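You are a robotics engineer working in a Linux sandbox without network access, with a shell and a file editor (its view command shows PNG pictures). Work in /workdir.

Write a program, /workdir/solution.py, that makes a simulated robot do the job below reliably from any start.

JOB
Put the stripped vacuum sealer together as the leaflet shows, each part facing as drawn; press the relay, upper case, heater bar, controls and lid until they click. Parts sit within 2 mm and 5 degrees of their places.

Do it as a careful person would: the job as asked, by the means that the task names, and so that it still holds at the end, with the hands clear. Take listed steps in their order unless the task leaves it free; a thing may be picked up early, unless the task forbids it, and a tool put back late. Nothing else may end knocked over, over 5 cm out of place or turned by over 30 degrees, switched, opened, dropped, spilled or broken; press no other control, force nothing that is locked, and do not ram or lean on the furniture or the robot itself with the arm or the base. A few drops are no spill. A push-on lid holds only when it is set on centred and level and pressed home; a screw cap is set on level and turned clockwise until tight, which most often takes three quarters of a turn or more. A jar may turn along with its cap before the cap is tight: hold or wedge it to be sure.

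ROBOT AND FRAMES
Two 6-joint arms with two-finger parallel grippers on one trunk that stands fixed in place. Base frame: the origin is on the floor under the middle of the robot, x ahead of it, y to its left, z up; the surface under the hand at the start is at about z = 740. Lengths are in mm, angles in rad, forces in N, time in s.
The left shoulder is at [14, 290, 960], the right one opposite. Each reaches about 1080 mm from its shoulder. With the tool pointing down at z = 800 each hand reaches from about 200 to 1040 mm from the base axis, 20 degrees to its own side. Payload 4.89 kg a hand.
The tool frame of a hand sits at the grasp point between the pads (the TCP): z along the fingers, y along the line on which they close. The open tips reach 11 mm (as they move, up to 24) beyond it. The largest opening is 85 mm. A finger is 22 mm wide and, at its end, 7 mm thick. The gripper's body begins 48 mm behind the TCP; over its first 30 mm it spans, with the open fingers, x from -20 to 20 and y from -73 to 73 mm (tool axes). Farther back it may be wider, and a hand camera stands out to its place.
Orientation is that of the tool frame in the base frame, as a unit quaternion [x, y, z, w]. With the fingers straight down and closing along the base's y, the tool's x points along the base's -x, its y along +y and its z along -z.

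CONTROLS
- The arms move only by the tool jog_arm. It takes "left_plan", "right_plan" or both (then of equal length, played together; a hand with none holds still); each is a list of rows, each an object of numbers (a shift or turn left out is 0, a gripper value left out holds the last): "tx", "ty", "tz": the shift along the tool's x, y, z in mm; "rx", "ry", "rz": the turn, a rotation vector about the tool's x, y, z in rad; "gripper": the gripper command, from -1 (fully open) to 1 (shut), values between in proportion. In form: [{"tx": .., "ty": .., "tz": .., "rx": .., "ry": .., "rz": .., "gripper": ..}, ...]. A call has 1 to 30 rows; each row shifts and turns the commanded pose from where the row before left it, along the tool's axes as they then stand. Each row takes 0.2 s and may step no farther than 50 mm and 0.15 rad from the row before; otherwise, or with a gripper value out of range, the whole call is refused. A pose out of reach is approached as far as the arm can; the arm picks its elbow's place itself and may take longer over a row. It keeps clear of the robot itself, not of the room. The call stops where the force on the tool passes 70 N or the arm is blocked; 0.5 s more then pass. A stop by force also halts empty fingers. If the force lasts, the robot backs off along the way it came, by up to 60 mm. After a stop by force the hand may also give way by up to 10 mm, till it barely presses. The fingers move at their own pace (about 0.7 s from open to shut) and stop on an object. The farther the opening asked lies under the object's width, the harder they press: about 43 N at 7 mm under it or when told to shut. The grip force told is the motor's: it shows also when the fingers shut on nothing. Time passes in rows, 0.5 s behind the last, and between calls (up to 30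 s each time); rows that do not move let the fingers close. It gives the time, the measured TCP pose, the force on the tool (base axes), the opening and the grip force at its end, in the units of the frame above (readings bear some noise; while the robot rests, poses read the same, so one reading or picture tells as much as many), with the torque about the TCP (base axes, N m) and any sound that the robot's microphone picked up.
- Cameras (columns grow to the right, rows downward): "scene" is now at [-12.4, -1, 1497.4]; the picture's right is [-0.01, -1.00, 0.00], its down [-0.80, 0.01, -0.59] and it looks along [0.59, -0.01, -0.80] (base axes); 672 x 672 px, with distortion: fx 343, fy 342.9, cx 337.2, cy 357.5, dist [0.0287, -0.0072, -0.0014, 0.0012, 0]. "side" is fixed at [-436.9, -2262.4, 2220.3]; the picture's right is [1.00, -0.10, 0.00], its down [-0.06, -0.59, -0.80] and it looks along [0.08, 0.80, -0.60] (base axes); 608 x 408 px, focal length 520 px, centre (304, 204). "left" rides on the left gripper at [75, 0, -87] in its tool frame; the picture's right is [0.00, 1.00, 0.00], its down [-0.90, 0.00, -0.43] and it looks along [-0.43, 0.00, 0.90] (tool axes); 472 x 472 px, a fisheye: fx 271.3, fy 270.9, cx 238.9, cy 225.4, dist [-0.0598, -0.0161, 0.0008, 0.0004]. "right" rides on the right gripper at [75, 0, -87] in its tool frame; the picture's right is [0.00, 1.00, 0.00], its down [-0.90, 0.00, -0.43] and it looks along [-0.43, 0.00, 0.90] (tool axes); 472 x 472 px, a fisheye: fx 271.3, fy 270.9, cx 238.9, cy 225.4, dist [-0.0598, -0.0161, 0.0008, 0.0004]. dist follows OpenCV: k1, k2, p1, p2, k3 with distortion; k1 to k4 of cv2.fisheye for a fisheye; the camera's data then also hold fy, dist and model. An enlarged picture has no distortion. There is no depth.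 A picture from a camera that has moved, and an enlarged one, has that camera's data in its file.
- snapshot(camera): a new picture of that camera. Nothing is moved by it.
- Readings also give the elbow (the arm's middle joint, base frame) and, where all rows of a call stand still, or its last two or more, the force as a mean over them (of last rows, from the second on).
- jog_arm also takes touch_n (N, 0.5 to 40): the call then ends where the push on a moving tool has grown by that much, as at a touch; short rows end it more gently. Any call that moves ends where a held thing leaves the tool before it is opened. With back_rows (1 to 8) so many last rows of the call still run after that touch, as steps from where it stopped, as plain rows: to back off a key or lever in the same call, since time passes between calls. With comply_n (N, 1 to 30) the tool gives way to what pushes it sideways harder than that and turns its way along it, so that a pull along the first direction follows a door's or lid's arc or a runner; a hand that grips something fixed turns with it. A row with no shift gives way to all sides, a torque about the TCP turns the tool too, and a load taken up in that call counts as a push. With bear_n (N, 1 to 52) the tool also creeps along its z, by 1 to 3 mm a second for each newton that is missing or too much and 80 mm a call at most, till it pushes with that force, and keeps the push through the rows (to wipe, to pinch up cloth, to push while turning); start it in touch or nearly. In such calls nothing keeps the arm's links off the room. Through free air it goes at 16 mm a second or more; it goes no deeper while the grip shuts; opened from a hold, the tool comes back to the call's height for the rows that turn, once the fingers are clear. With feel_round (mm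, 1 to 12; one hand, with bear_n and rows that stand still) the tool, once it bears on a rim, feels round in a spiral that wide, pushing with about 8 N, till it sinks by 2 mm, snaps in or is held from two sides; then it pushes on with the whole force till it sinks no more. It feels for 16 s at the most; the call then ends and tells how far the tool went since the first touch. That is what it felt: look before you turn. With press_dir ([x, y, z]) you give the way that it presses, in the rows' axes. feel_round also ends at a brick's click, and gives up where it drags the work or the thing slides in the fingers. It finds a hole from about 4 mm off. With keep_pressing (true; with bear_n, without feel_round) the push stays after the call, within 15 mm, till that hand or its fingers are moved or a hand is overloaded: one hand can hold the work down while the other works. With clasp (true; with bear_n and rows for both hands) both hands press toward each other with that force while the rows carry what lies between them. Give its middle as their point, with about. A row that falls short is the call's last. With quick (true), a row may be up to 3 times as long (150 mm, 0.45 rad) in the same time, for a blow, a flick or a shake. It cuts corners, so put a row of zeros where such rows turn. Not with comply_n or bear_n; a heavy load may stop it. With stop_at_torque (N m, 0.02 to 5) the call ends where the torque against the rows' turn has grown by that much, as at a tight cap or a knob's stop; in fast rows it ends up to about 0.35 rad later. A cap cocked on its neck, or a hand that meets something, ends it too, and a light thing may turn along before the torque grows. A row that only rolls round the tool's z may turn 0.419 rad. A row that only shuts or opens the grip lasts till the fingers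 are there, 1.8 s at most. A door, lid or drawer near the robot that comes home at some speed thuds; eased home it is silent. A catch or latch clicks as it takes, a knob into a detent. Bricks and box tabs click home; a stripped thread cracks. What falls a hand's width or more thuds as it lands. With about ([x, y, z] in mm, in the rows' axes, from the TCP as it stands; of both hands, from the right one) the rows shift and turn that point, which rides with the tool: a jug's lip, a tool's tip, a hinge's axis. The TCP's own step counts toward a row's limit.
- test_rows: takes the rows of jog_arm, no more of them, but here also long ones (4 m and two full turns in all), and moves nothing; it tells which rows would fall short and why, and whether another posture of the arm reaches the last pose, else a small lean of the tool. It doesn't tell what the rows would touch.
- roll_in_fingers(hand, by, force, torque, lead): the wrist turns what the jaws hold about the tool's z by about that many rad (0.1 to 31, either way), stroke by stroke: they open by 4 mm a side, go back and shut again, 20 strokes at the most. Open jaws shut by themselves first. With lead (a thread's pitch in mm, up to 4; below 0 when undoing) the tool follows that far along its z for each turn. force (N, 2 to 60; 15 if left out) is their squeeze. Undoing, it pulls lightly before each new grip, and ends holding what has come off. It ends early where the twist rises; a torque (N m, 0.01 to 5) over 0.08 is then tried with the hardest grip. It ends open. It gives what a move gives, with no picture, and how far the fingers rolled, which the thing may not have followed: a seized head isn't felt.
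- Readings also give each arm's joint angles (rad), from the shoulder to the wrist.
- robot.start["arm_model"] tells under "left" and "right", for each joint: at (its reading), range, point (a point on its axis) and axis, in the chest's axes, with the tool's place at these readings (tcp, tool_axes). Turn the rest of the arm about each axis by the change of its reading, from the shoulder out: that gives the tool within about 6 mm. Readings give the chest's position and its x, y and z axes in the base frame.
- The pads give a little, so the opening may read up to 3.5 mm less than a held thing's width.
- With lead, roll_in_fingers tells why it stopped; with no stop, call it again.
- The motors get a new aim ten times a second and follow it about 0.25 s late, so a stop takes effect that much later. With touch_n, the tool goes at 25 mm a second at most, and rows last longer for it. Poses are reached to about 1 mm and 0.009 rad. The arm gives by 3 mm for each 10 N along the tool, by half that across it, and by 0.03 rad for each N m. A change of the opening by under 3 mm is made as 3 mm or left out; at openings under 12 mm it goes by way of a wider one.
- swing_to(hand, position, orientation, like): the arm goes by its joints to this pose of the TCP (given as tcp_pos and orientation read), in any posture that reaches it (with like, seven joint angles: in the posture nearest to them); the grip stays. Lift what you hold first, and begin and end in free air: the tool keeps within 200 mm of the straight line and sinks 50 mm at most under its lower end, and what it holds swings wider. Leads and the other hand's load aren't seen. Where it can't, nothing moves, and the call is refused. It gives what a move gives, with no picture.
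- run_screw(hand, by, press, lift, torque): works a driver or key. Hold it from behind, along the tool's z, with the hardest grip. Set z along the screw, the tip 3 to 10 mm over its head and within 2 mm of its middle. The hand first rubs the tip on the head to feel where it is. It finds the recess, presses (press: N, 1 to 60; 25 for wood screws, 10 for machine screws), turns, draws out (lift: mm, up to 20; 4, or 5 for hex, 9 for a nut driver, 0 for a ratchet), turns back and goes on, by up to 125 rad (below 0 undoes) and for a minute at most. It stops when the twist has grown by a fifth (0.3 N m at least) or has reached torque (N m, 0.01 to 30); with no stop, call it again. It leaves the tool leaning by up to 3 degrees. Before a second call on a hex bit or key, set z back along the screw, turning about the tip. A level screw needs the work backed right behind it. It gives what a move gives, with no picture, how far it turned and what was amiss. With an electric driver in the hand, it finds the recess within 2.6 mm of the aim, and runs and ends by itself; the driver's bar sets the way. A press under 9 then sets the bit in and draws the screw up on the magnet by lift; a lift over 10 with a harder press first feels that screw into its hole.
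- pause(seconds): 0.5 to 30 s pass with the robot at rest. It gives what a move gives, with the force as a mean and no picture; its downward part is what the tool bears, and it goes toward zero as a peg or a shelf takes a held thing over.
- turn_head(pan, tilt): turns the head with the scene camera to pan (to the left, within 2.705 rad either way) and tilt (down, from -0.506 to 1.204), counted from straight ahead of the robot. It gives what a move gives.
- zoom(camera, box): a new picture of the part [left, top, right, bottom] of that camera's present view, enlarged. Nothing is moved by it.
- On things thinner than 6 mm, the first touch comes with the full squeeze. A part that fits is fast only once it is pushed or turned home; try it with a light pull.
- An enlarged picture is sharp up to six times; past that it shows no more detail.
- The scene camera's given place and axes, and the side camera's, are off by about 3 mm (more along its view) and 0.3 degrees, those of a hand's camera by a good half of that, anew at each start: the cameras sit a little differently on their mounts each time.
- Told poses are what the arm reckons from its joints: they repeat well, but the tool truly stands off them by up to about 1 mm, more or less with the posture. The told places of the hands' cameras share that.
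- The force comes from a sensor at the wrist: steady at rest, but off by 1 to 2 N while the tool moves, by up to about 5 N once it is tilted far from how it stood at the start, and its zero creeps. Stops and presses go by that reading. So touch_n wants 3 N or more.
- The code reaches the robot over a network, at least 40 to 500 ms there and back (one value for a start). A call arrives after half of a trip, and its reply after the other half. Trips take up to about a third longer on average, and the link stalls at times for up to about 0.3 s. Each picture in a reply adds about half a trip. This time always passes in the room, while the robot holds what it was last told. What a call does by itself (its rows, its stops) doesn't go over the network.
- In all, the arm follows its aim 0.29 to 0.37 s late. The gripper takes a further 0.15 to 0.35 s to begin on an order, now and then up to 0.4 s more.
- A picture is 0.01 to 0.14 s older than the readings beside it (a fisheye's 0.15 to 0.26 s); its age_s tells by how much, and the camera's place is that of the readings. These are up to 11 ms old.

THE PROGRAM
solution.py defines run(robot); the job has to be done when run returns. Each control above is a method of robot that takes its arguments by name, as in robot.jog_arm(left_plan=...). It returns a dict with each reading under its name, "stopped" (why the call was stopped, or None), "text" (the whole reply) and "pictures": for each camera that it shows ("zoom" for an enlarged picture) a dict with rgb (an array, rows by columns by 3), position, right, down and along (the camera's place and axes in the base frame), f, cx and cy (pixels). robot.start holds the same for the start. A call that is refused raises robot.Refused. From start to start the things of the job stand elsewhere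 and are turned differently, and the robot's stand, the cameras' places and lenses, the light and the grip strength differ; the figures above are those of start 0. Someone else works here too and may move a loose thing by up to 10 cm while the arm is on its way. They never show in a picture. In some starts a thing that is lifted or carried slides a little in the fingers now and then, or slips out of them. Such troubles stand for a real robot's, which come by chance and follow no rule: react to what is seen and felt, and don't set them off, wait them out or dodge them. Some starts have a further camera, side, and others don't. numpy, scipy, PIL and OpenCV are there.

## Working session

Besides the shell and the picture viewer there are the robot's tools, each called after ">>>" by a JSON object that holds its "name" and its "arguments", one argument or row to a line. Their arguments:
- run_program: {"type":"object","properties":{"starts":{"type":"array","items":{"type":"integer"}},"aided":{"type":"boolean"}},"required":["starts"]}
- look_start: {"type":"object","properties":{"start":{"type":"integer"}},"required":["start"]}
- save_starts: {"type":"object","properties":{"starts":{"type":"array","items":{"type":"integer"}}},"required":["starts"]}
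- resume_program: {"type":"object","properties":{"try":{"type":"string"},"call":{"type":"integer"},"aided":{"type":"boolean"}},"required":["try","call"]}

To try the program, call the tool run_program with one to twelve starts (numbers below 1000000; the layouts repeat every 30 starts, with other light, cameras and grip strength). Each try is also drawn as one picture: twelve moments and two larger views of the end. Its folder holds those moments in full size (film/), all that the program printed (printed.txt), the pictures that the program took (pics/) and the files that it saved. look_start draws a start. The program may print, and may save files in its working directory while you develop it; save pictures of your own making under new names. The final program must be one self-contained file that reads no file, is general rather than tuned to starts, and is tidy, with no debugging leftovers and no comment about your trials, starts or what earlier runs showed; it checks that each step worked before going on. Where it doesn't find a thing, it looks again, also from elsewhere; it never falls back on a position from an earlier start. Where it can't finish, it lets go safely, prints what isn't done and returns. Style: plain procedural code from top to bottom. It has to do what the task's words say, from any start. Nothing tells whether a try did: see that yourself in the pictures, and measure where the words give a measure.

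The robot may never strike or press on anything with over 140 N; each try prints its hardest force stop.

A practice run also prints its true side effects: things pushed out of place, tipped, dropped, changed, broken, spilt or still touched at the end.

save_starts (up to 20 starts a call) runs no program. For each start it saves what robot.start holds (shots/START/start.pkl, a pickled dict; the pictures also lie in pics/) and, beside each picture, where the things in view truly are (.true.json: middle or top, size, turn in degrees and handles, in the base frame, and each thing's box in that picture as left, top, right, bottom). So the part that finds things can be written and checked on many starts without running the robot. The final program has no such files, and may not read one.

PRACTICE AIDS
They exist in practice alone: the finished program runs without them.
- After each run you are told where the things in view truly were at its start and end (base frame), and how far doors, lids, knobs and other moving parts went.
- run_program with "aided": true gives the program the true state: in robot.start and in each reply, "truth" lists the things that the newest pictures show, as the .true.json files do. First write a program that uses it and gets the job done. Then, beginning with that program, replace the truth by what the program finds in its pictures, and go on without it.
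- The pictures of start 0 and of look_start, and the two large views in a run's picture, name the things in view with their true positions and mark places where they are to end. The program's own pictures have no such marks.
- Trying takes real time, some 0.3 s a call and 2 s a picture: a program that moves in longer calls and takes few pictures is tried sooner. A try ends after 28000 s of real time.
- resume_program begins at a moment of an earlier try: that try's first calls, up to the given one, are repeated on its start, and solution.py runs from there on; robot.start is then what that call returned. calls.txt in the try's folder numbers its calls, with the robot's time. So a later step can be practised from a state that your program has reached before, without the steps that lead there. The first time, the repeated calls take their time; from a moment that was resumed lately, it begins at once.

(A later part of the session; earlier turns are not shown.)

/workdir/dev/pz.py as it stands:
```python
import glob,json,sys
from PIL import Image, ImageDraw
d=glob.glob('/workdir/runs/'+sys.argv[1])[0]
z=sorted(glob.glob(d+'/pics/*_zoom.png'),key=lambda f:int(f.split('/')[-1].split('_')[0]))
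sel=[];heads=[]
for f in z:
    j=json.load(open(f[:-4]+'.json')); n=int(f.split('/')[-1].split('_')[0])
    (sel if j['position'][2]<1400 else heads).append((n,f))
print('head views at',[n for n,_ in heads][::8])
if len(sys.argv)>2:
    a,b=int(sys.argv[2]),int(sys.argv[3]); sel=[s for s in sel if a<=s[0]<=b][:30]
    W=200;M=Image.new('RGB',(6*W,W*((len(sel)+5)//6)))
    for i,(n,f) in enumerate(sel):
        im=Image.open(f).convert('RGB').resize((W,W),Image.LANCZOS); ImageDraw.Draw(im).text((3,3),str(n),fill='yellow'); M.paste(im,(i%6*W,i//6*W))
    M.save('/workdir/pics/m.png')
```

View /workdir/runs/055_start83/film.png

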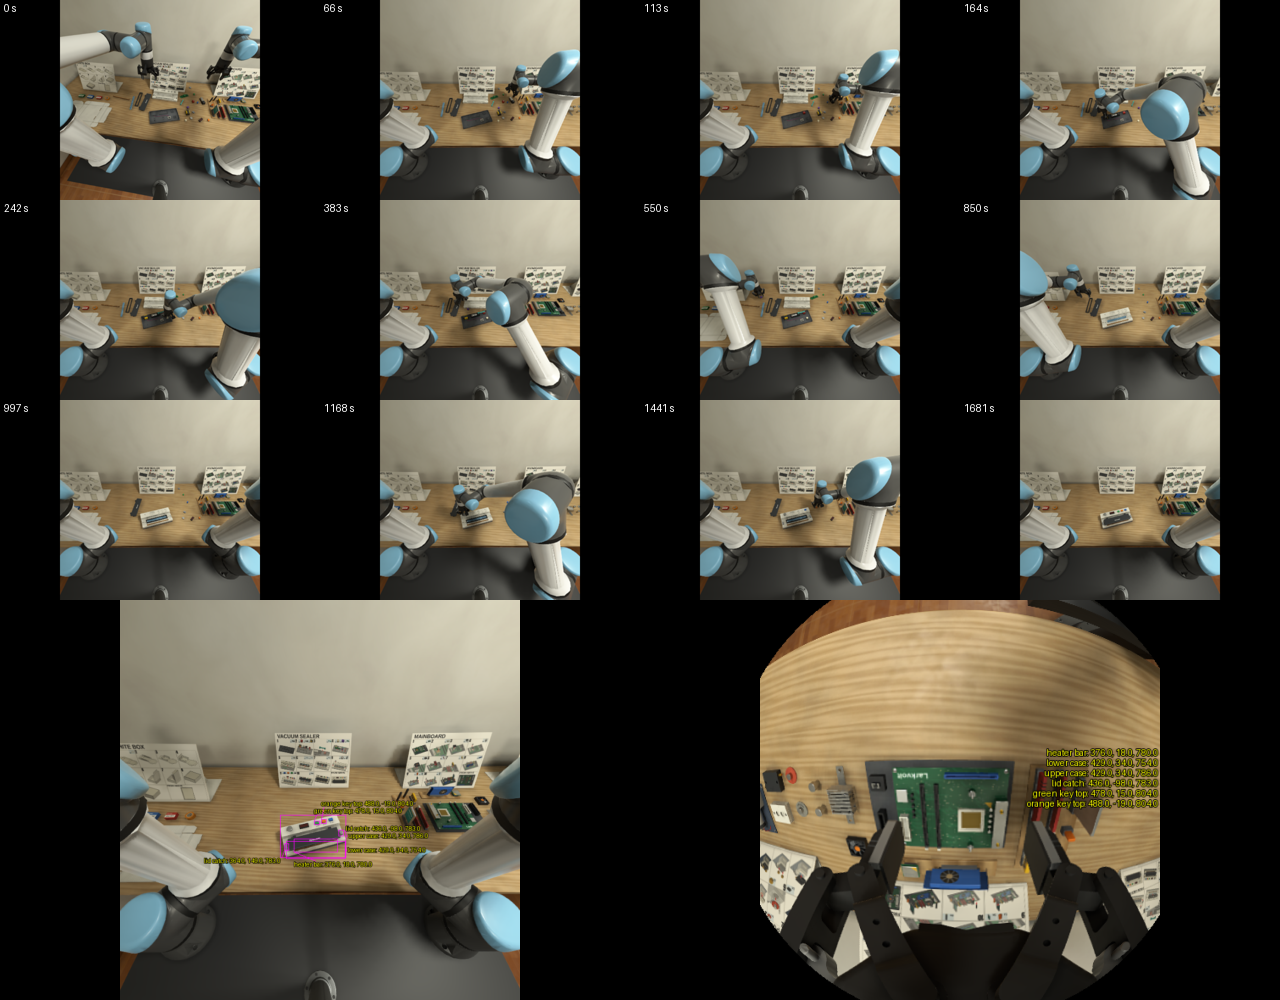

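```bash
cd /workdir && awk '{printf "%s:%s:%s ", $1,$2,substr($4,1,4)} END{print ""}' runs/055_start83/calls.txt | fold -w 3000 | head -3 | cut -c1-3000 | tail -2; grep -n "^def jog" -A28 solution.py; ls runs/055_start83/pics | wc -l; python3 dev/pz.py 055_start83 200 520
```

```text
.2:test 213:386.3:jog_ 214:388.9:jog_ 215:390.4:jog_ 216:390.9:test 217:396.1:jog_ 218:397.6:jog_ 219:397.8:test 220:403.1:jog_ 221:404.5:jog_ 222:404.7:zoom 223:405.1:zoom 224:405.5:test 225:407.6:jog_ 226:410.2:jog_ 227:411.7:jog_ 228:412.2:test 229:418.0:jog_ 230:419.5:jog_ 231:419.7:test 232:425.8:jog_ 233:427.2:jog_ 234:427.4:zoom 235:427.8:zoom 236:429.3:jog_ 237:429.5:test 238:433.0:jog_ 239:433.2:test 240:439.9:jog_ 241:441.3:jog_ 242:441.5:zoom 243:441.8:zoom 244:442.1:zoom 245:442.3:zoom 246:442.6:zoom 247:442.9:zoom 248:443.1:zoom 249:443.4:zoom 250:469.0:test 251:472.4:jog_ 252:473.9:jog_ 253:474.1:test 254:479.9:jog_ 255:481.4:jog_ 256:481.6:zoom 257:483.3:zoom 258:484.2:test 259:490.8:jog_ 260:494.5:jog_ 261:495.9:jog_ 262:496.6:test 263:502.5:jog_ 264:503.9:jog_ 265:504.1:test 266:509.0:jog_ 267:510.4:jog_ 268:510.6:zoom 269:512.3:zoom 270:513.0:test 271:515.9:jog_ 272:519.5:jog_ 273:521.2:jog_ 274:521.3:zoom 275:522.4:test 276:526.0:jog_ 277:528.1:jog_ 278:534.9:jog_ 279:536.5:jog_ 280:537.9:jog_ 281:539.1:jog_ 282:539.5:test 283:542.9:jog_ 284:543.1:zoom 285:543.9:zoom 286:544.4:test 287:547.0:jog_ 288:550.5:jog_ 289:552.1:jog_ 290:552.3:zoom 291:552.6:test 292:556.9:jog_ 293:558.3:jog_ 294:558.5:zoom 295:563.5:jog_ 296:563.7:zoom 297:564.0:zoom 298:565.6:jog_ 299:569.7:jog_ 300:573.7:jog_ 301:575.1:jog_ 302:576.2:jog_ 303:576.6:test 304:582.1:jog_ 305:583.5:jog_ 306:583.8:test 307:589.0:jog_ 308:590.5:jog_ 309:590.7:zoom 310:591.4:zoom 311:592.0:test 312:598.6:jog_ 313:604.3:jog_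 314:605.7:jog_ 315:605.9:zoom 316:606.7:test 317:610.3:jog_ 318:613.3:jog_ 319:617.6:jog_ 320:619.0:jog_ 321:620.2:jog_ 322:620.6:test 323:624.8:jog_ 324:625.1:zoom 325:625.8:zoom 326:626.5:test 327:631.2:jog_ 328:634.6:jog_ 329:636.0:jog_ 330:636.2:zoom 331:636.6:test 332:640.2:jog_ 333:641.7:jog_ 334:641.9:zoom 335:646.7:jog_ 336:646.8:zoom 337:648.4:jog_ 338:649.4:jog_ 339:650.5:jog_ 340:654.8:jog_ 341:656.2:jog_ 342:657.2:jog_ 343:658.3:jog_ 344:659.8:jog_ 345:661.2:jog_ 346:665.4:jog_ 347:666.4:jog_ 348:666.7:test 349:671.7:jog_ 350:673.1:jog_ 351:673.4:test 352:678.0:jog_ 353:679.5:jog_ 354:679.7:zoom 355:683.8:zoom 356:684.1:zoom 357:692.4:test 358:697.0:jog_ 359:697.2:zoom 360:699.9:zoom 361:700.2:zoom 362:703.8:test 363:706.3:jog_ 364:709.5:jog_ 365:711.2:jog_ 366:711.4:zoom 367:711.7:zoom 368:713.0:test 369:716.1:jog_ 370:716.2:zoom 371:719.2:jog_ 372:722.5:jog_ 373:722.6:zoom 374:722.9:zoom 375:725.8:jog_ 376:729.0:jog_ 377:733.0:jog_ 378:734.5:jog_ 379:735.5:jog_ 380:735.8:test 381:739.6:jog_ 382:739.8:zoom 383:741.0:zoom 384:741.3:zoom 385:741.9:test 386:744.5:jog_ 387:747.8:jog_ 388:749.4:jog_ 389:749.6:zoom 390:749.8:zoom 391:750.2:test 392:754.1:jog_ 393:755.5:jog_ 394:755.7:zoom 395:760.0:jog_ 396:760.2:zoom 397:760.5:zoom 398:762.1:jog_ 399:763.2:jog_ 400:764.2:jog_ 401:771.1:jog_ 402:774.9:jog_ 403:777.0:jog_ 404:779.8:jog_ 405:781.2:jog_ 406:782.3:jog_ 407:783.8:jog_ 408:785.3:jog_ 409:786.8:jog_ 410:790.6:jog_ 411:791.8:jog_ 412:793
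.5:jog_ 413:794.5:jog_ 414:796.0:jog_ 415:800.1:jog_ 416:801.1:jog_ 417:801.4:test 418:807.2:jog_ 419:808.7:jog_ 420:808.8:zoom 421:811.1:zoom 422:811.3:zoom 423:811.9:test 424:814.8:jog_ 425:818.2:jog_ 426:819.7:jog_ 427:819.8:zoom 428:820.1:zoom 429:820.5:test 430:824.7:jog_ 431:826.2:jog_ 432:826.3:zoom 433:830.8:jog_ 434:830.9:zoom 435:831.2:zoom 436:833.0:jog_ 437:836.7:jog_ 438:840.6:jog_ 439:842.1:jog_ 440:843.1:jog_ 441:843.4:test 442:848.0:jog_ 443:849.5:jog_ 444:849.6:zoom 445:850.2:zoom 446:850.5:zoom 447:851.3:test 448:853.7:jog_ 449:857.2:jog_ 450:859.5:jog_ 451:859.7:zoom 452:859.9:zoom 453:860.3:test 454:863.9:jog_ 455:865.4:jog_ 456:865.6:zoom 457:869.7:jog_ 458:869.8:zoom 459:870.1:zoom 460:872.0:jog_ 461:878.9:jog_ 462:882.9:jog_ 463:889.8:jog_ 464:896.4:jog_ 465:898.2:jog_ 466:900.9:jog_ 467:902.4:jog_ 468:903.6:jog_ 469:903.8:test 470:908.7:jog_ 471:910.1:jog_ 472:910.4:test 473:913.8:jog_ 474:914.0:zoom 475:914.2:zoom 476:914.5:zoom 477:914.8:zoom 478:915.0:zoom 479:915.3:zoom 480:915.6:zoom 481:915.8:zoom 482:946.1:test 483:949.5:jog_ 484:949.7:test 485:953.9:jog_ 486:954.1:zoom 487:958.4:test 488:963.7:jog_ 489:965.1:jog_ 490:965.3:zoom 491:965.5:zoom 492:965.8:zoom 493:966.1:zoom 494:966.4:zoom 495:966.6:zoom 496:966.9:zoom 497:967.1:zoom 498:997.4:test 499:1002.5:jog_ 500:1003.9:jog_ 501:1004.1:zoom 502:1008.8:jog_ 503:1009.0:zoom 504:1011.6:test 505:1014.3:jog_ 506:1017.7:jog_ 507:1019.9:paus 508:1022.3:jog_ 509:1024.7:jog_ 510:1024.8:zoom 511:1025.1:zoom 512:1027.3:jog_ 513:1029.5:paus 514:1031.3:jog_ 515:1031.9:test 516:1036.2:jog_ 517:1037.6:jog_ 518:1039.8:jog_ 519:1046.7:jog_ 520:1048.2:jog_ 521:1049.4:jog_ 522:1049.6:test 523:1052.0:jog_ 524:1052.2:zoom 525:1053.2:zoom 526:1053.5:zoom 527:1054.1:test 528:1056.6:jog_ 529:1059.8:jog_ 530:1062.1:jog_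 531:1062.3:zoom 532:1062.6:zoom 533:1063.0:test 534:1067.2:jog_ 535:1067.3:zoom 536:1071.4:jog_ 537:1071.6:zoom 538:1071.9:zoom 539:1073.6:jog_ 540:1080.5:jog_ 541:1085.0:jog_ 542:1091.8:jog_ 543:1098.7:jog_ 544:1100.9:jog_ 545:1103.2:jog_ 546:1104.6:jog_ 547:1105.7:jog_ 548:1106.9:jog_ 549:1108.5:jog_ 550:1110.0:jog_ 551:1114.3:jog_ 552:1115.3:jog_ 553:1117.3:jog_ 554:1118.3:jog_ 555:1119.8:jog_ 556:1124.1:jog_ 557:1125.2:jog_ 558:1125.7:test 559:1131.4:jog_ 560:1132.8:jog_ 561:1133.0:test 562:1137.7:jog_ 563:1139.1:jog_ 564:1139.3:zoom 565:1139.6:zoom 566:1141.2:jog_ 567:1141.3:zoom 568:1141.6:zoom 569:1142.1:test 570:1144.9:jog_ 571:1148.4:jog_ 572:1150.2:jog_ 573:1150.4:zoom 574:1150.7:test 575:1154.1:jog_ 576:1154.3:zoom 577:1156.4:jog_ 578:1156.6:zoom 579:1157.0:zoom 580:1158.3:jog_ 581:1163.0:jog_ 582:1168.4:jog_ 583:1169.8:jog_ 584:1170.9:jog_ 585:1171.1:test 586:1176.2:jog_ 587:1176.3:zoom 588:1176.9:zoom 589:1178.6:jog_ 590:1178.7:zoom 591:1179.1:zoom 592:1179.6:test 593:1182.6:jog_ 594:1186.3:jog_ 595:1187.7:jog_ 596:1187.9:zoom 597:1188.6:test 598:1193.2:jog_ 599:1196.1:jog_ 600:1200.1:jog_ 601:1201.7:jog_ 602:1202.9:jog_ 603:1203.2:test 604:1209.5:jog_ 605:12
821:def jog(job, hand, rows, **options):
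822-    """Play the rows; tells why they were stopped, if they were."""
823-    for first in range(0, len(rows), 30):
824-        reply = job['robot'].jog_arm(**{hand + '_plan': rows[first:first + 30]}, **options)
825-        job['read'].update(reply)
826-        job['clicks'] += any(line.startswith('heard') and ('snap' in line or 'click' in line)
827-                             for line in reply['text'].splitlines())
828-        if reply['stopped']:
829-            return reply['stopped']
830-    return None
831-
832-
833-def finger_row(opening):
834-    return dict(gripper=float(np.clip(1 - opening / 42.5, -1, 1)))
835-
836-
837-def grip(job, hand, opening):
838-    jog(job, hand, [finger_row(opening)])
839-
840-
841-def move(job, hand, frames, opening=None, pace=45, settle=False, **options):
842-    rows = rows_through(hand, aimed(job, hand), frames, pace, 0.13)
843-    if opening is not None:
844-        rows[0].update(finger_row(opening))
845-    stopped = jog(job, hand, rows + [{}] * (2 * settle), **options)
846-    if not stopped:
847-        job['aim'][hand] = frames[-1][:3, :3]
848-    return stopped
849-
498
head views at [14, 277, 522, 539, 859]
```

View /workdir/pics/m.png

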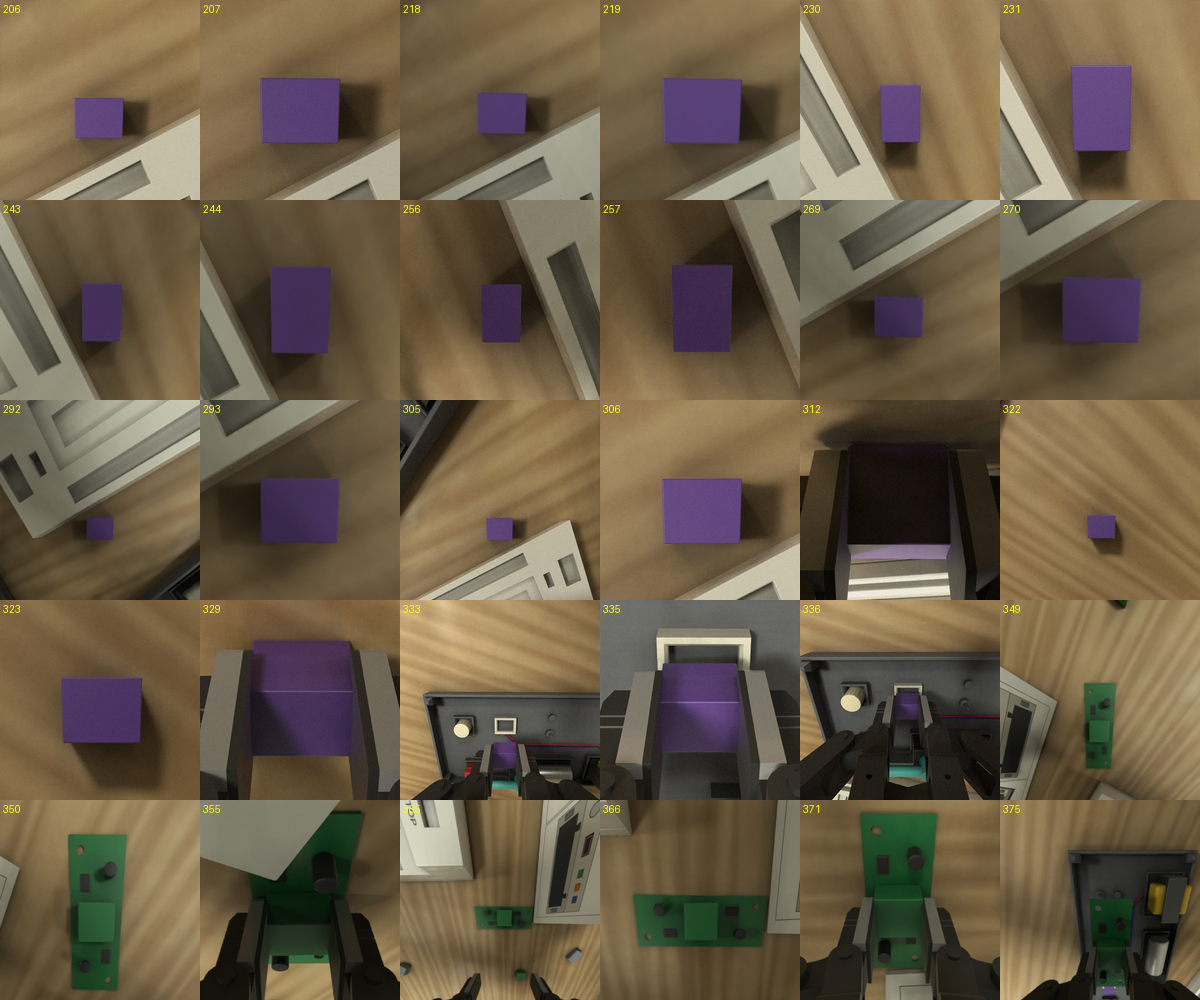

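```bash
cd /workdir && cp solution.py dev/final_055.py && sed -n 195,216p runs/055_start83/calls.txt | tr '\n' ';'; echo; grep -n "^def take_up\|^def pick\|^def descend\|^def fetch\|^def grasp" solution.py; grep -n "touch_n" solution.py | cut -c1-170
cat > solution.py <<'E'
def run(robot):
    print(robot.start['text'][:1500])
E
```

```text
195 350.0 s jog_arm;196 351.5 s jog_arm;197 351.7 s test_rows;198 356.2 s jog_arm;199 356.4 s zoom;200 356.8 s zoom;201 363.6 s test_rows;202 366.4 s jog_arm;203 369.1 s jog_arm;204 370.5 s jog_arm;205 370.9 s test_rows;206 375.4 s jog_arm;207 375.7 s test_rows;208 381.7 s jog_arm;209 383.2 s jog_arm;210 383.4 s zoom;211 383.8 s zoom;212 384.2 s test_rows;213 386.3 s jog_arm;214 388.9 s jog_arm;215 390.4 s jog_arm;216 390.9 s test_rows;
1270:def grasp_pose(tips, yaw, tilt, span):
1326:def fetching_grasps(kind, frame):
1120:        travel(job, hand, [tool], pace=4, settle=True, touch_n=8)
1555:        move(job, hand, [raised(tool, -1)], pace=1, touch_n=4)
1575:            move(job, hand, [start], pace=2, touch_n=8)
1600:    shift(job, hand, by, pace=2, touch_n=6)
1673:    move(job, hand, [raised(tool, -12)], pace=1, touch_n=4)
1813:    travel(job, hand, [raised(tool, seat['depth'] + 5)], pace=3, settle=True, touch_n=6)
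1817:    shift(job, job['load']['hand'], -UP * (still_to_go(job, seat) + 6 + force / 2), pace=1, touch_n=force)
1831:        if move(job, hand, frames, pace=0.6, touch_n=15) or job['read'][hand + '_contact_force'] @ tool[:3, 0] < -1:
1866:    move(job, hand, [raised(tool, -20 if seat['clicks'] else -8)], pace=1, touch_n=40 if seat['clicks'] else 8)
```

>>> {"name": "resume_program", "arguments": {
  "try": "055_start83",
  "call": 214
}}

```text
start 83: the program ran to its end; ended at 389 s after 0 calls; force stops 0; side effects: mini top is still touched; picture: runs/056_start83/film.png
truly, at the start (base frame, mm): lower case middle [428.0, 33.0, 754.0], turned -74.0 degrees; transformer middle [493.0, -194.0, 759.0], turned 12.0 degrees; small pump middle [670.0, -360.0, 757.0], turned -166.0 degrees; air valve middle [646.0, -260.0, 757.0], turned -156.0 degrees; air filter middle [407.0, -174.0, 750.0], turned -85.0 degrees; air pipe middle [622.0, -141.0, 748.0], turned 158.0 degrees; control board middle [727.0, -170.0, 748.0], turned -63.0 degrees; drip tray middle [547.0, 391.0, 747.0], turned 7.0 degrees; oblong gasket middle [608.0, 335.0, 746.0], turned 0.0 degrees; relay middle [564.0, -201.0, 747.0], turned 152.0 degrees; upper case middle [699.0, 48.0, 766.0], turned -92.0 degrees; heater bar middle [599.0, 537.0, 746.0], turned -98.0 degrees; lid catch middle [877.0, -243.0, 746.0], turned 144.0 degrees; lid catch middle [511.0, -253.0, 746.0], turned 138.0 degrees; green key top middle [765.0, -281.0, 747.0], turned 177.0 degrees; orange key top middle [441.0, -385.0, 747.0], turned -13.0 degrees
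truly, at the end (base frame, mm): lower case middle [428.0, 33.0, 754.0], turned -74.0 degrees; transformer middle [440.0, 134.0, 765.0], turned 106.0 degrees; small pump middle [467.0, 44.0, 763.0], turned -74.0 degrees; air valve middle [493.0, -41.0, 763.0], turned -74.0 degrees; air filter middle [433.0, -69.0, 756.0], turned -75.0 degrees; air pipe middle [484.0, -13.0, 781.0], turned 106.0 degrees; control board middle [727.0, -170.0, 748.0], turned -63.0 degrees; drip tray middle [547.0, 391.0, 747.0], turned 7.0 degrees; oblong gasket middle [608.0, 335.0, 746.0], turned 0.0 degrees; relay middle [546.0, 125.0, 750.0], turned 62.0 degrees; upper case middle [627.0, 32.0, 766.0], turned -91.0 degrees; heater bar middle [599.0, 537.0, 746.0], turned -98.0 degrees; lid catch middle [877.0, -243.0, 746.0], turned 144.0 degrees; lid catch middle [511.0, -253.0, 746.0], turned 138.0 degrees; green key top middle [765.0, -281.0, 747.0], turned 177.0 degrees; orange key top middle [441.0, -385.0, 747.0], turned -13.0 degrees
t: 388.9
left_tcp_pos: [421.3, 661.0, 1029.0]
left_orientation: [0.003, 1.0, -0.003, 0.0]
left_contact_force: [0.1, -0.5, 0.2]
left_wrist_torque: [0.09, 0.04, 0.0]
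left_width: 70.8
left_gripper_force: 0.0
left_joint angles: [-0.904, -0.147, 0.0, 1.998, 1.847, 1.567, -0.909]
left_elbow: [27.2, 367.2, 1380.0]
right_tcp_pos: [545.5, 124.8, 784.8]
right_orientation: [-0.517, 0.856, 0.002, 0.007]
right_contact_force: [-0.9, -0.1, 2.7]
right_wrist_torque: [0.04, 0.0, 0.01]
right_width: 29.2
right_gripper_force: 0.1
right_joint angles: [0.656, 0.785, 0.0, 1.429, 2.229, 1.567, -0.429]
right_elbow: [294.1, -231.1, 1260.9]
right joints allow a turn about the tool's z of: [3.491, -2.618]
chest position: [-0.0, -0.1, 960.1]
chest axes: [[1.0, 0.0, 0.0], [0.0, 1.0, 0.0], [0.0, 0.0, 1.0]]
head pan, tilt: [0.0, 0.899]
stopped in row 10 (right hand): the force on the tool changed by as much as was asked; the commanded pose now lies on the row's line, as far along as the tool got
```

```bash
cd /workdir && cp dev/final_055.py solution.py && sed -n 1077,1262p solution.py
```

```text
def flight(job, hand, end, then=()):
    """Poses that lead over everything to above an end pose: straight, or else by a place where the arm turns easily."""
    start, roomy = aimed(job, hand), np.array([540, 220 * SIDE[hand], end[2, 3]])
    drawn_in = pose(30 * unit((roomy - start[:3, 3]) * (1, 1, 0))) @ start
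    for stops in ([start, end], [drawn_in, pose(roomy, start[:3, :3]), pose(roomy, end[:3, :3]), end]):
        level = max(safe_height(job, hand, frame) for a, b in zip(stops, stops[1:])
                    for frame in [a, *between(hand, a, b, 25, 0.25)])
        path = [raised(frame, max(level - frame[2, 3], 0)) for frame in stops]
        if in_reach(job, hand, [*path, *then]):
            return path
    job['shunned'].append((hand, end))
    raise Hitch(f'the {hand} hand cannot get there')


def park(job, hand, place):
    if job['parked'].get(hand) != place:
        x, y, z = PARKS[place]
        end = tool_pose((x, SIDE[hand] * y, z), 0)
        *path, over = flight(job, hand, tool_pose((*end[:2, 3], TABLE + 200), 0))
        last = path[-1]
        part_way = pose((*(0.6 * last[:2, 3] + 0.4 * end[:2, 3]), max(last[2, 3], over[2, 3])), last[:3, :3])
        travel(job, hand, [*path, part_way, end], opening=None if holding(job, hand) else 70, settle=True)
        job['parked'][hand] = place


def take_turn(job, hand):
    """Get the other hand out of this one's way."""
    for other in SIDE:
        if other != hand:
            park(job, other, 'aside')
    job['parked'][hand] = None


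def hover(job, hand, tool, opening=70, slow=0):
    """Go over everything to a pose. The last part, where something may be in the way, is felt."""
    take_turn(job, hand)
    points = carry(tool, bulk(job, hand, opening))
    slow = max((TABLE + np.maximum(clutter_under(job, points), 40) + 8 - points[:, 2]).max(), slow)
    above = pose(slow * unit(UP - tool[2, 1] * tool[:3, 1])) @ tool
    travel(job, hand, [*flight(job, hand, above, [tool]), above], opening=opening, settle=True)
    if slow > 0:
        travel(job, hand, [tool], pace=4, settle=True, touch_n=8)


def head_view(job):
    """The whole table as the head's camera sees it."""
    lens = job['lens']['scene']
    corners = [(x, y, TABLE) for x in (NEAR[0], FAR[0]) for y in (NEAR[1], FAR[1])]
    pixels = lens_pixels(lens, camera_frame(lens), corners)
    low, high = np.maximum(pixels.min(0), 0), np.minimum(pixels.max(0), lens['rgb'].shape[1::-1])
    side = max((high - low) / (4, 2)) + 4
    columns, rows = (np.linspace(low[k] + side / 2, high[k] - side / 2, n) for k, n in enumerate((4, 2)))
    picture = mosaic([enlarge(job, 'scene', np.array([x, y]), side) for y in rows for x in columns])
    return make_view(picture, pose((*-job['slant'], 0)) @ camera_frame(picture))


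def foreign(job):
    """The pixels of the head's last view that show neither bare table nor a known part."""
    strange = job['overview']['covered'].copy()
    for thing in placed_things(job):
        corners = box_corners(model_of(job, thing), thing['pose'], 5)
        cv2.fillConvexPoly(strange, cv2.convexHull(project(job['overview'], corners).astype(np.int32)), 0)
    strange = cv2.morphologyEx(strange, cv2.MORPH_OPEN, np.ones((3, 3), np.uint8))
    return cv2.dilate(cv2.morphologyEx(strange, cv2.MORPH_CLOSE, np.ones((5, 5), np.uint8)), None)


def too_big(job, model, strange):
    """Those of the foreign pixels that show things too big to be this part."""
    side = int(1.5 * np.sort(model['size'])[1] / pixel_size(job['overview'], np.r_[(NEAR + FAR) / 2, TABLE])) + 9
    return cv2.morphologyEx(strange, cv2.MORPH_OPEN, np.ones((side, side), np.uint8))


def map_backdrop(job, thing):
    """Note what in the head's view is not a lost part: foreign things that are too big or were there at first.
    A part that was never held may itself have been taken for foreign."""
    job['backdrop'] = too_big(job, MODELS[thing['kind']], foreign(job))
    if thing['handled'] or job['searches'] < 3:
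        job['backdrop'] |= job['foreign']


def map_clutter(job):
    """Bound the height of the foreign things. Only leaflets, which lean back, are tall."""
    strange = foreign(job)
    job.setdefault('foreign', strange)
    cells = grid(NEAR, FAR, CELL, TABLE).reshape(-1, (FAR[0] - NEAR[0]) // CELL + 1, 3) - (*job['slant'], 0)
    layers = np.cumprod([look_up(strange, project(job['overview'], cells + (0, 0, z))) for z in range(0, 270, 10)], 0)
    count = np.cumsum(layers[0], 1)
    depth = CELL * (count - np.maximum.accumulate(np.where(layers[0], 0, count), 1))
    heights = np.minimum(10 * layers.sum(0), np.maximum(1.7 * depth, 140)).astype(np.float32)
    job['clutter'] = cv2.dilate(heights, cv2.getStructuringElement(cv2.MORPH_ELLIPSE, (5, 5)))


def assign(job, finds):
    """Give each thing the best of its finds (rating, thing, pose) that no other thing has taken."""
    for rating, thing, frame in sorted(finds, key=lambda find: -find[0]):
        model = model_of(job, thing)
        middle = carry(frame, model['middle'])
        taken = any(min(gaps(model_of(job, other), other['pose'], middle),
                        gaps(model, frame, middle_of(job, other))) < 3 for other in placed_things(job))
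        if thing['pose'] is None and rating >= PLAUSIBLE and not taken:
            thing.update(pose=frame, first=thing['first'] or [np.r_[middle[:2], TABLE]])


def trust(job, thing, frame):
    """How much a find of a lost part counts: less on the backdrop, where it was sought in vain, or far away."""
    model = MODELS[thing['kind']]
    middle = carry(frame, model['middle'])
    doubts = sum(gaps(model, frame, spot) < 5 for spot in job['refuted'])
    doubts += 1.5 * look_up(job['backdrop'], project(job['overview'], middle))
    return 0.5 ** doubts / (1 + (0 if thing['last'] is None else np.linalg.norm(middle - thing['last']) / 500))


def believe(job, thing, found):
    """Take the best find of a lost part; the longer the search has gone on, the fainter it may be."""
    rating, frame = max(((rating * trust(job, thing, frame), frame) for rating, frame in found),
                        key=lambda entry: entry[0], default=(0, None))
    good = rating > max(0.3 * 0.8 ** job['searches'], FAINTEST)
    thing['pose'] = levelled(MODELS[thing['kind']], frame) if good else None


def survey(job, place='high', stray=None):
    """With the arms parked, see whether the known things still lie where they did, and search for the others.
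    A known thing that shows nowhere near is taken to be hidden by an arm."""
    for hand in SIDE:
        park(job, hand, place)
    view = head_view(job)
    sheet = chart(view, job['cast'].setdefault('scene', colour_cast(view['rgb'])), 2)
    job['overview'] = dict({key: sheet[key] for key in ('frame', 'f', 'centre')},
                           covered=(sheet['maps'][CHANNELS['lit wood'], 1:-1, 1:-1] < 0.25).astype(np.uint8))
    places = grid(NEAR, FAR - 30, 4, TABLE)
    finds, known, strange = [], job['case']['pose'], foreign(job)
    for thing in [job['case'], *job['loose']]:
        if thing is stray or (job['load'] and thing is job['load']['thing']):
            continue
        model, found = model_of(job, thing), []
        step = 4 if model['size'][:2].min() < 100 else 8
        if thing['pose'] is not None:
            middle = middle_of(job, thing)
            rest = pose((-middle[0], -middle[1], -TABLE)) @ thing['pose']
            found = sightings(view, sheet, model, [rest], grid(middle - 12, middle + 12, step, TABLE), step, most=4)
        if not found or found[0][0] < 0.3:
            rest = resting(model, USUAL_TURN.get(thing['kind'], (0, 0, 0)))
            likely = likely_places(sheet, model, places[(places[:, :2] % step < 4).all(1)])
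            doubt = 0.4 * too_big(job, model, strange) * (not is_long(model))
            found += [(rating * (1 - look_up(doubt, project(sheet, frame[:3, 3]))), frame)
                      for rating, frame in sightings(view, sheet, model, [rest], likely, step, most=10)]
        if thing['pose'] is not None:
            found = [(rating / (1 + np.linalg.norm(carry(frame, model['middle']) - middle) / 250), frame)
                     for rating, frame in found] + [(PLAUSIBLE, thing['pose'])]
        finds += [(rating, thing, frame) for rating, frame in found]
        thing['pose'] = None
    assign(job, finds)
    seen = job['case']['pose']
    if known is not None and (seen is None or alike(job['built'], known, seen, 8)):
        job['case']['pose'] = known
    else:
        job['case_sighted'] = False
    if stray:
        map_backdrop(job, stray)
        foreground = unexplained(sheet, known_shapes(job, stray))
        foreground['maps'] *= np.pad(1 - 0.5 * job['backdrop'], 1)
        believe(job, stray, stray_sightings(job, view, foreground, stray, places, 4))
    map_clutter(job)


# ---------------------------------------------------------------- choosing a grasp
# A hold on an upright part: the place of the fingertips (x, y, z), their turn in quarters, and the width between them.
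# A grasp: the tool's pose, the width, and how much less firm it is than the best.
# A plan is a dict: the hand, the tool's pose in the part's frame, the width, the opening, and what the grasp is for.

KEY_HOLDS = [(0, 0, 8, 0, 14), (0, 0, 8, 1, 20)]
HOLDS = {
    'valve': [(0, 0, 15, 0, 18), (0, 0, 15, 1, 22)], 'pump': [(22, 0, 17, 0, 27.6)],
    'transformer': [(0, 0, 20, 1, 46), (0, 0, 17, 0, 35.6)], 'pipe': [(0, 0, 5, 0, 10)],
    'filter': [(0, 0, 9, n / 3, 18) for n in range(6)], 'relay': [(0, 0, 9, 0, 15), (0, 0, 9, 1, 20)],
    'board': [(0, 0, 6, 0, 24)], 'upper case': [(0, 40.5, 25, 0, 51)],
    'tray': [(0, 0, 7.5, 0, 16)], 'heater': [(0, 0, 6.5, 0, 10)], 'gasket': [(0, 0, 6, 0, 36)],
    'knob': [(0, 0, 4, n / 3, 24) for n in range(6)], 'catch': [(0, 0, 10, 0, 24), (0, 0, 10, 1, 12)],
    'display': [(0, 0, 8, 0, 20), (0, 0, 8, 1, 44)], 'green key': KEY_HOLDS, 'orange key': KEY_HOLDS,
    'blue key': KEY_HOLDS, 'lid': [(0, 0, 17, 0, 56)],
}


def upright(frame):
```

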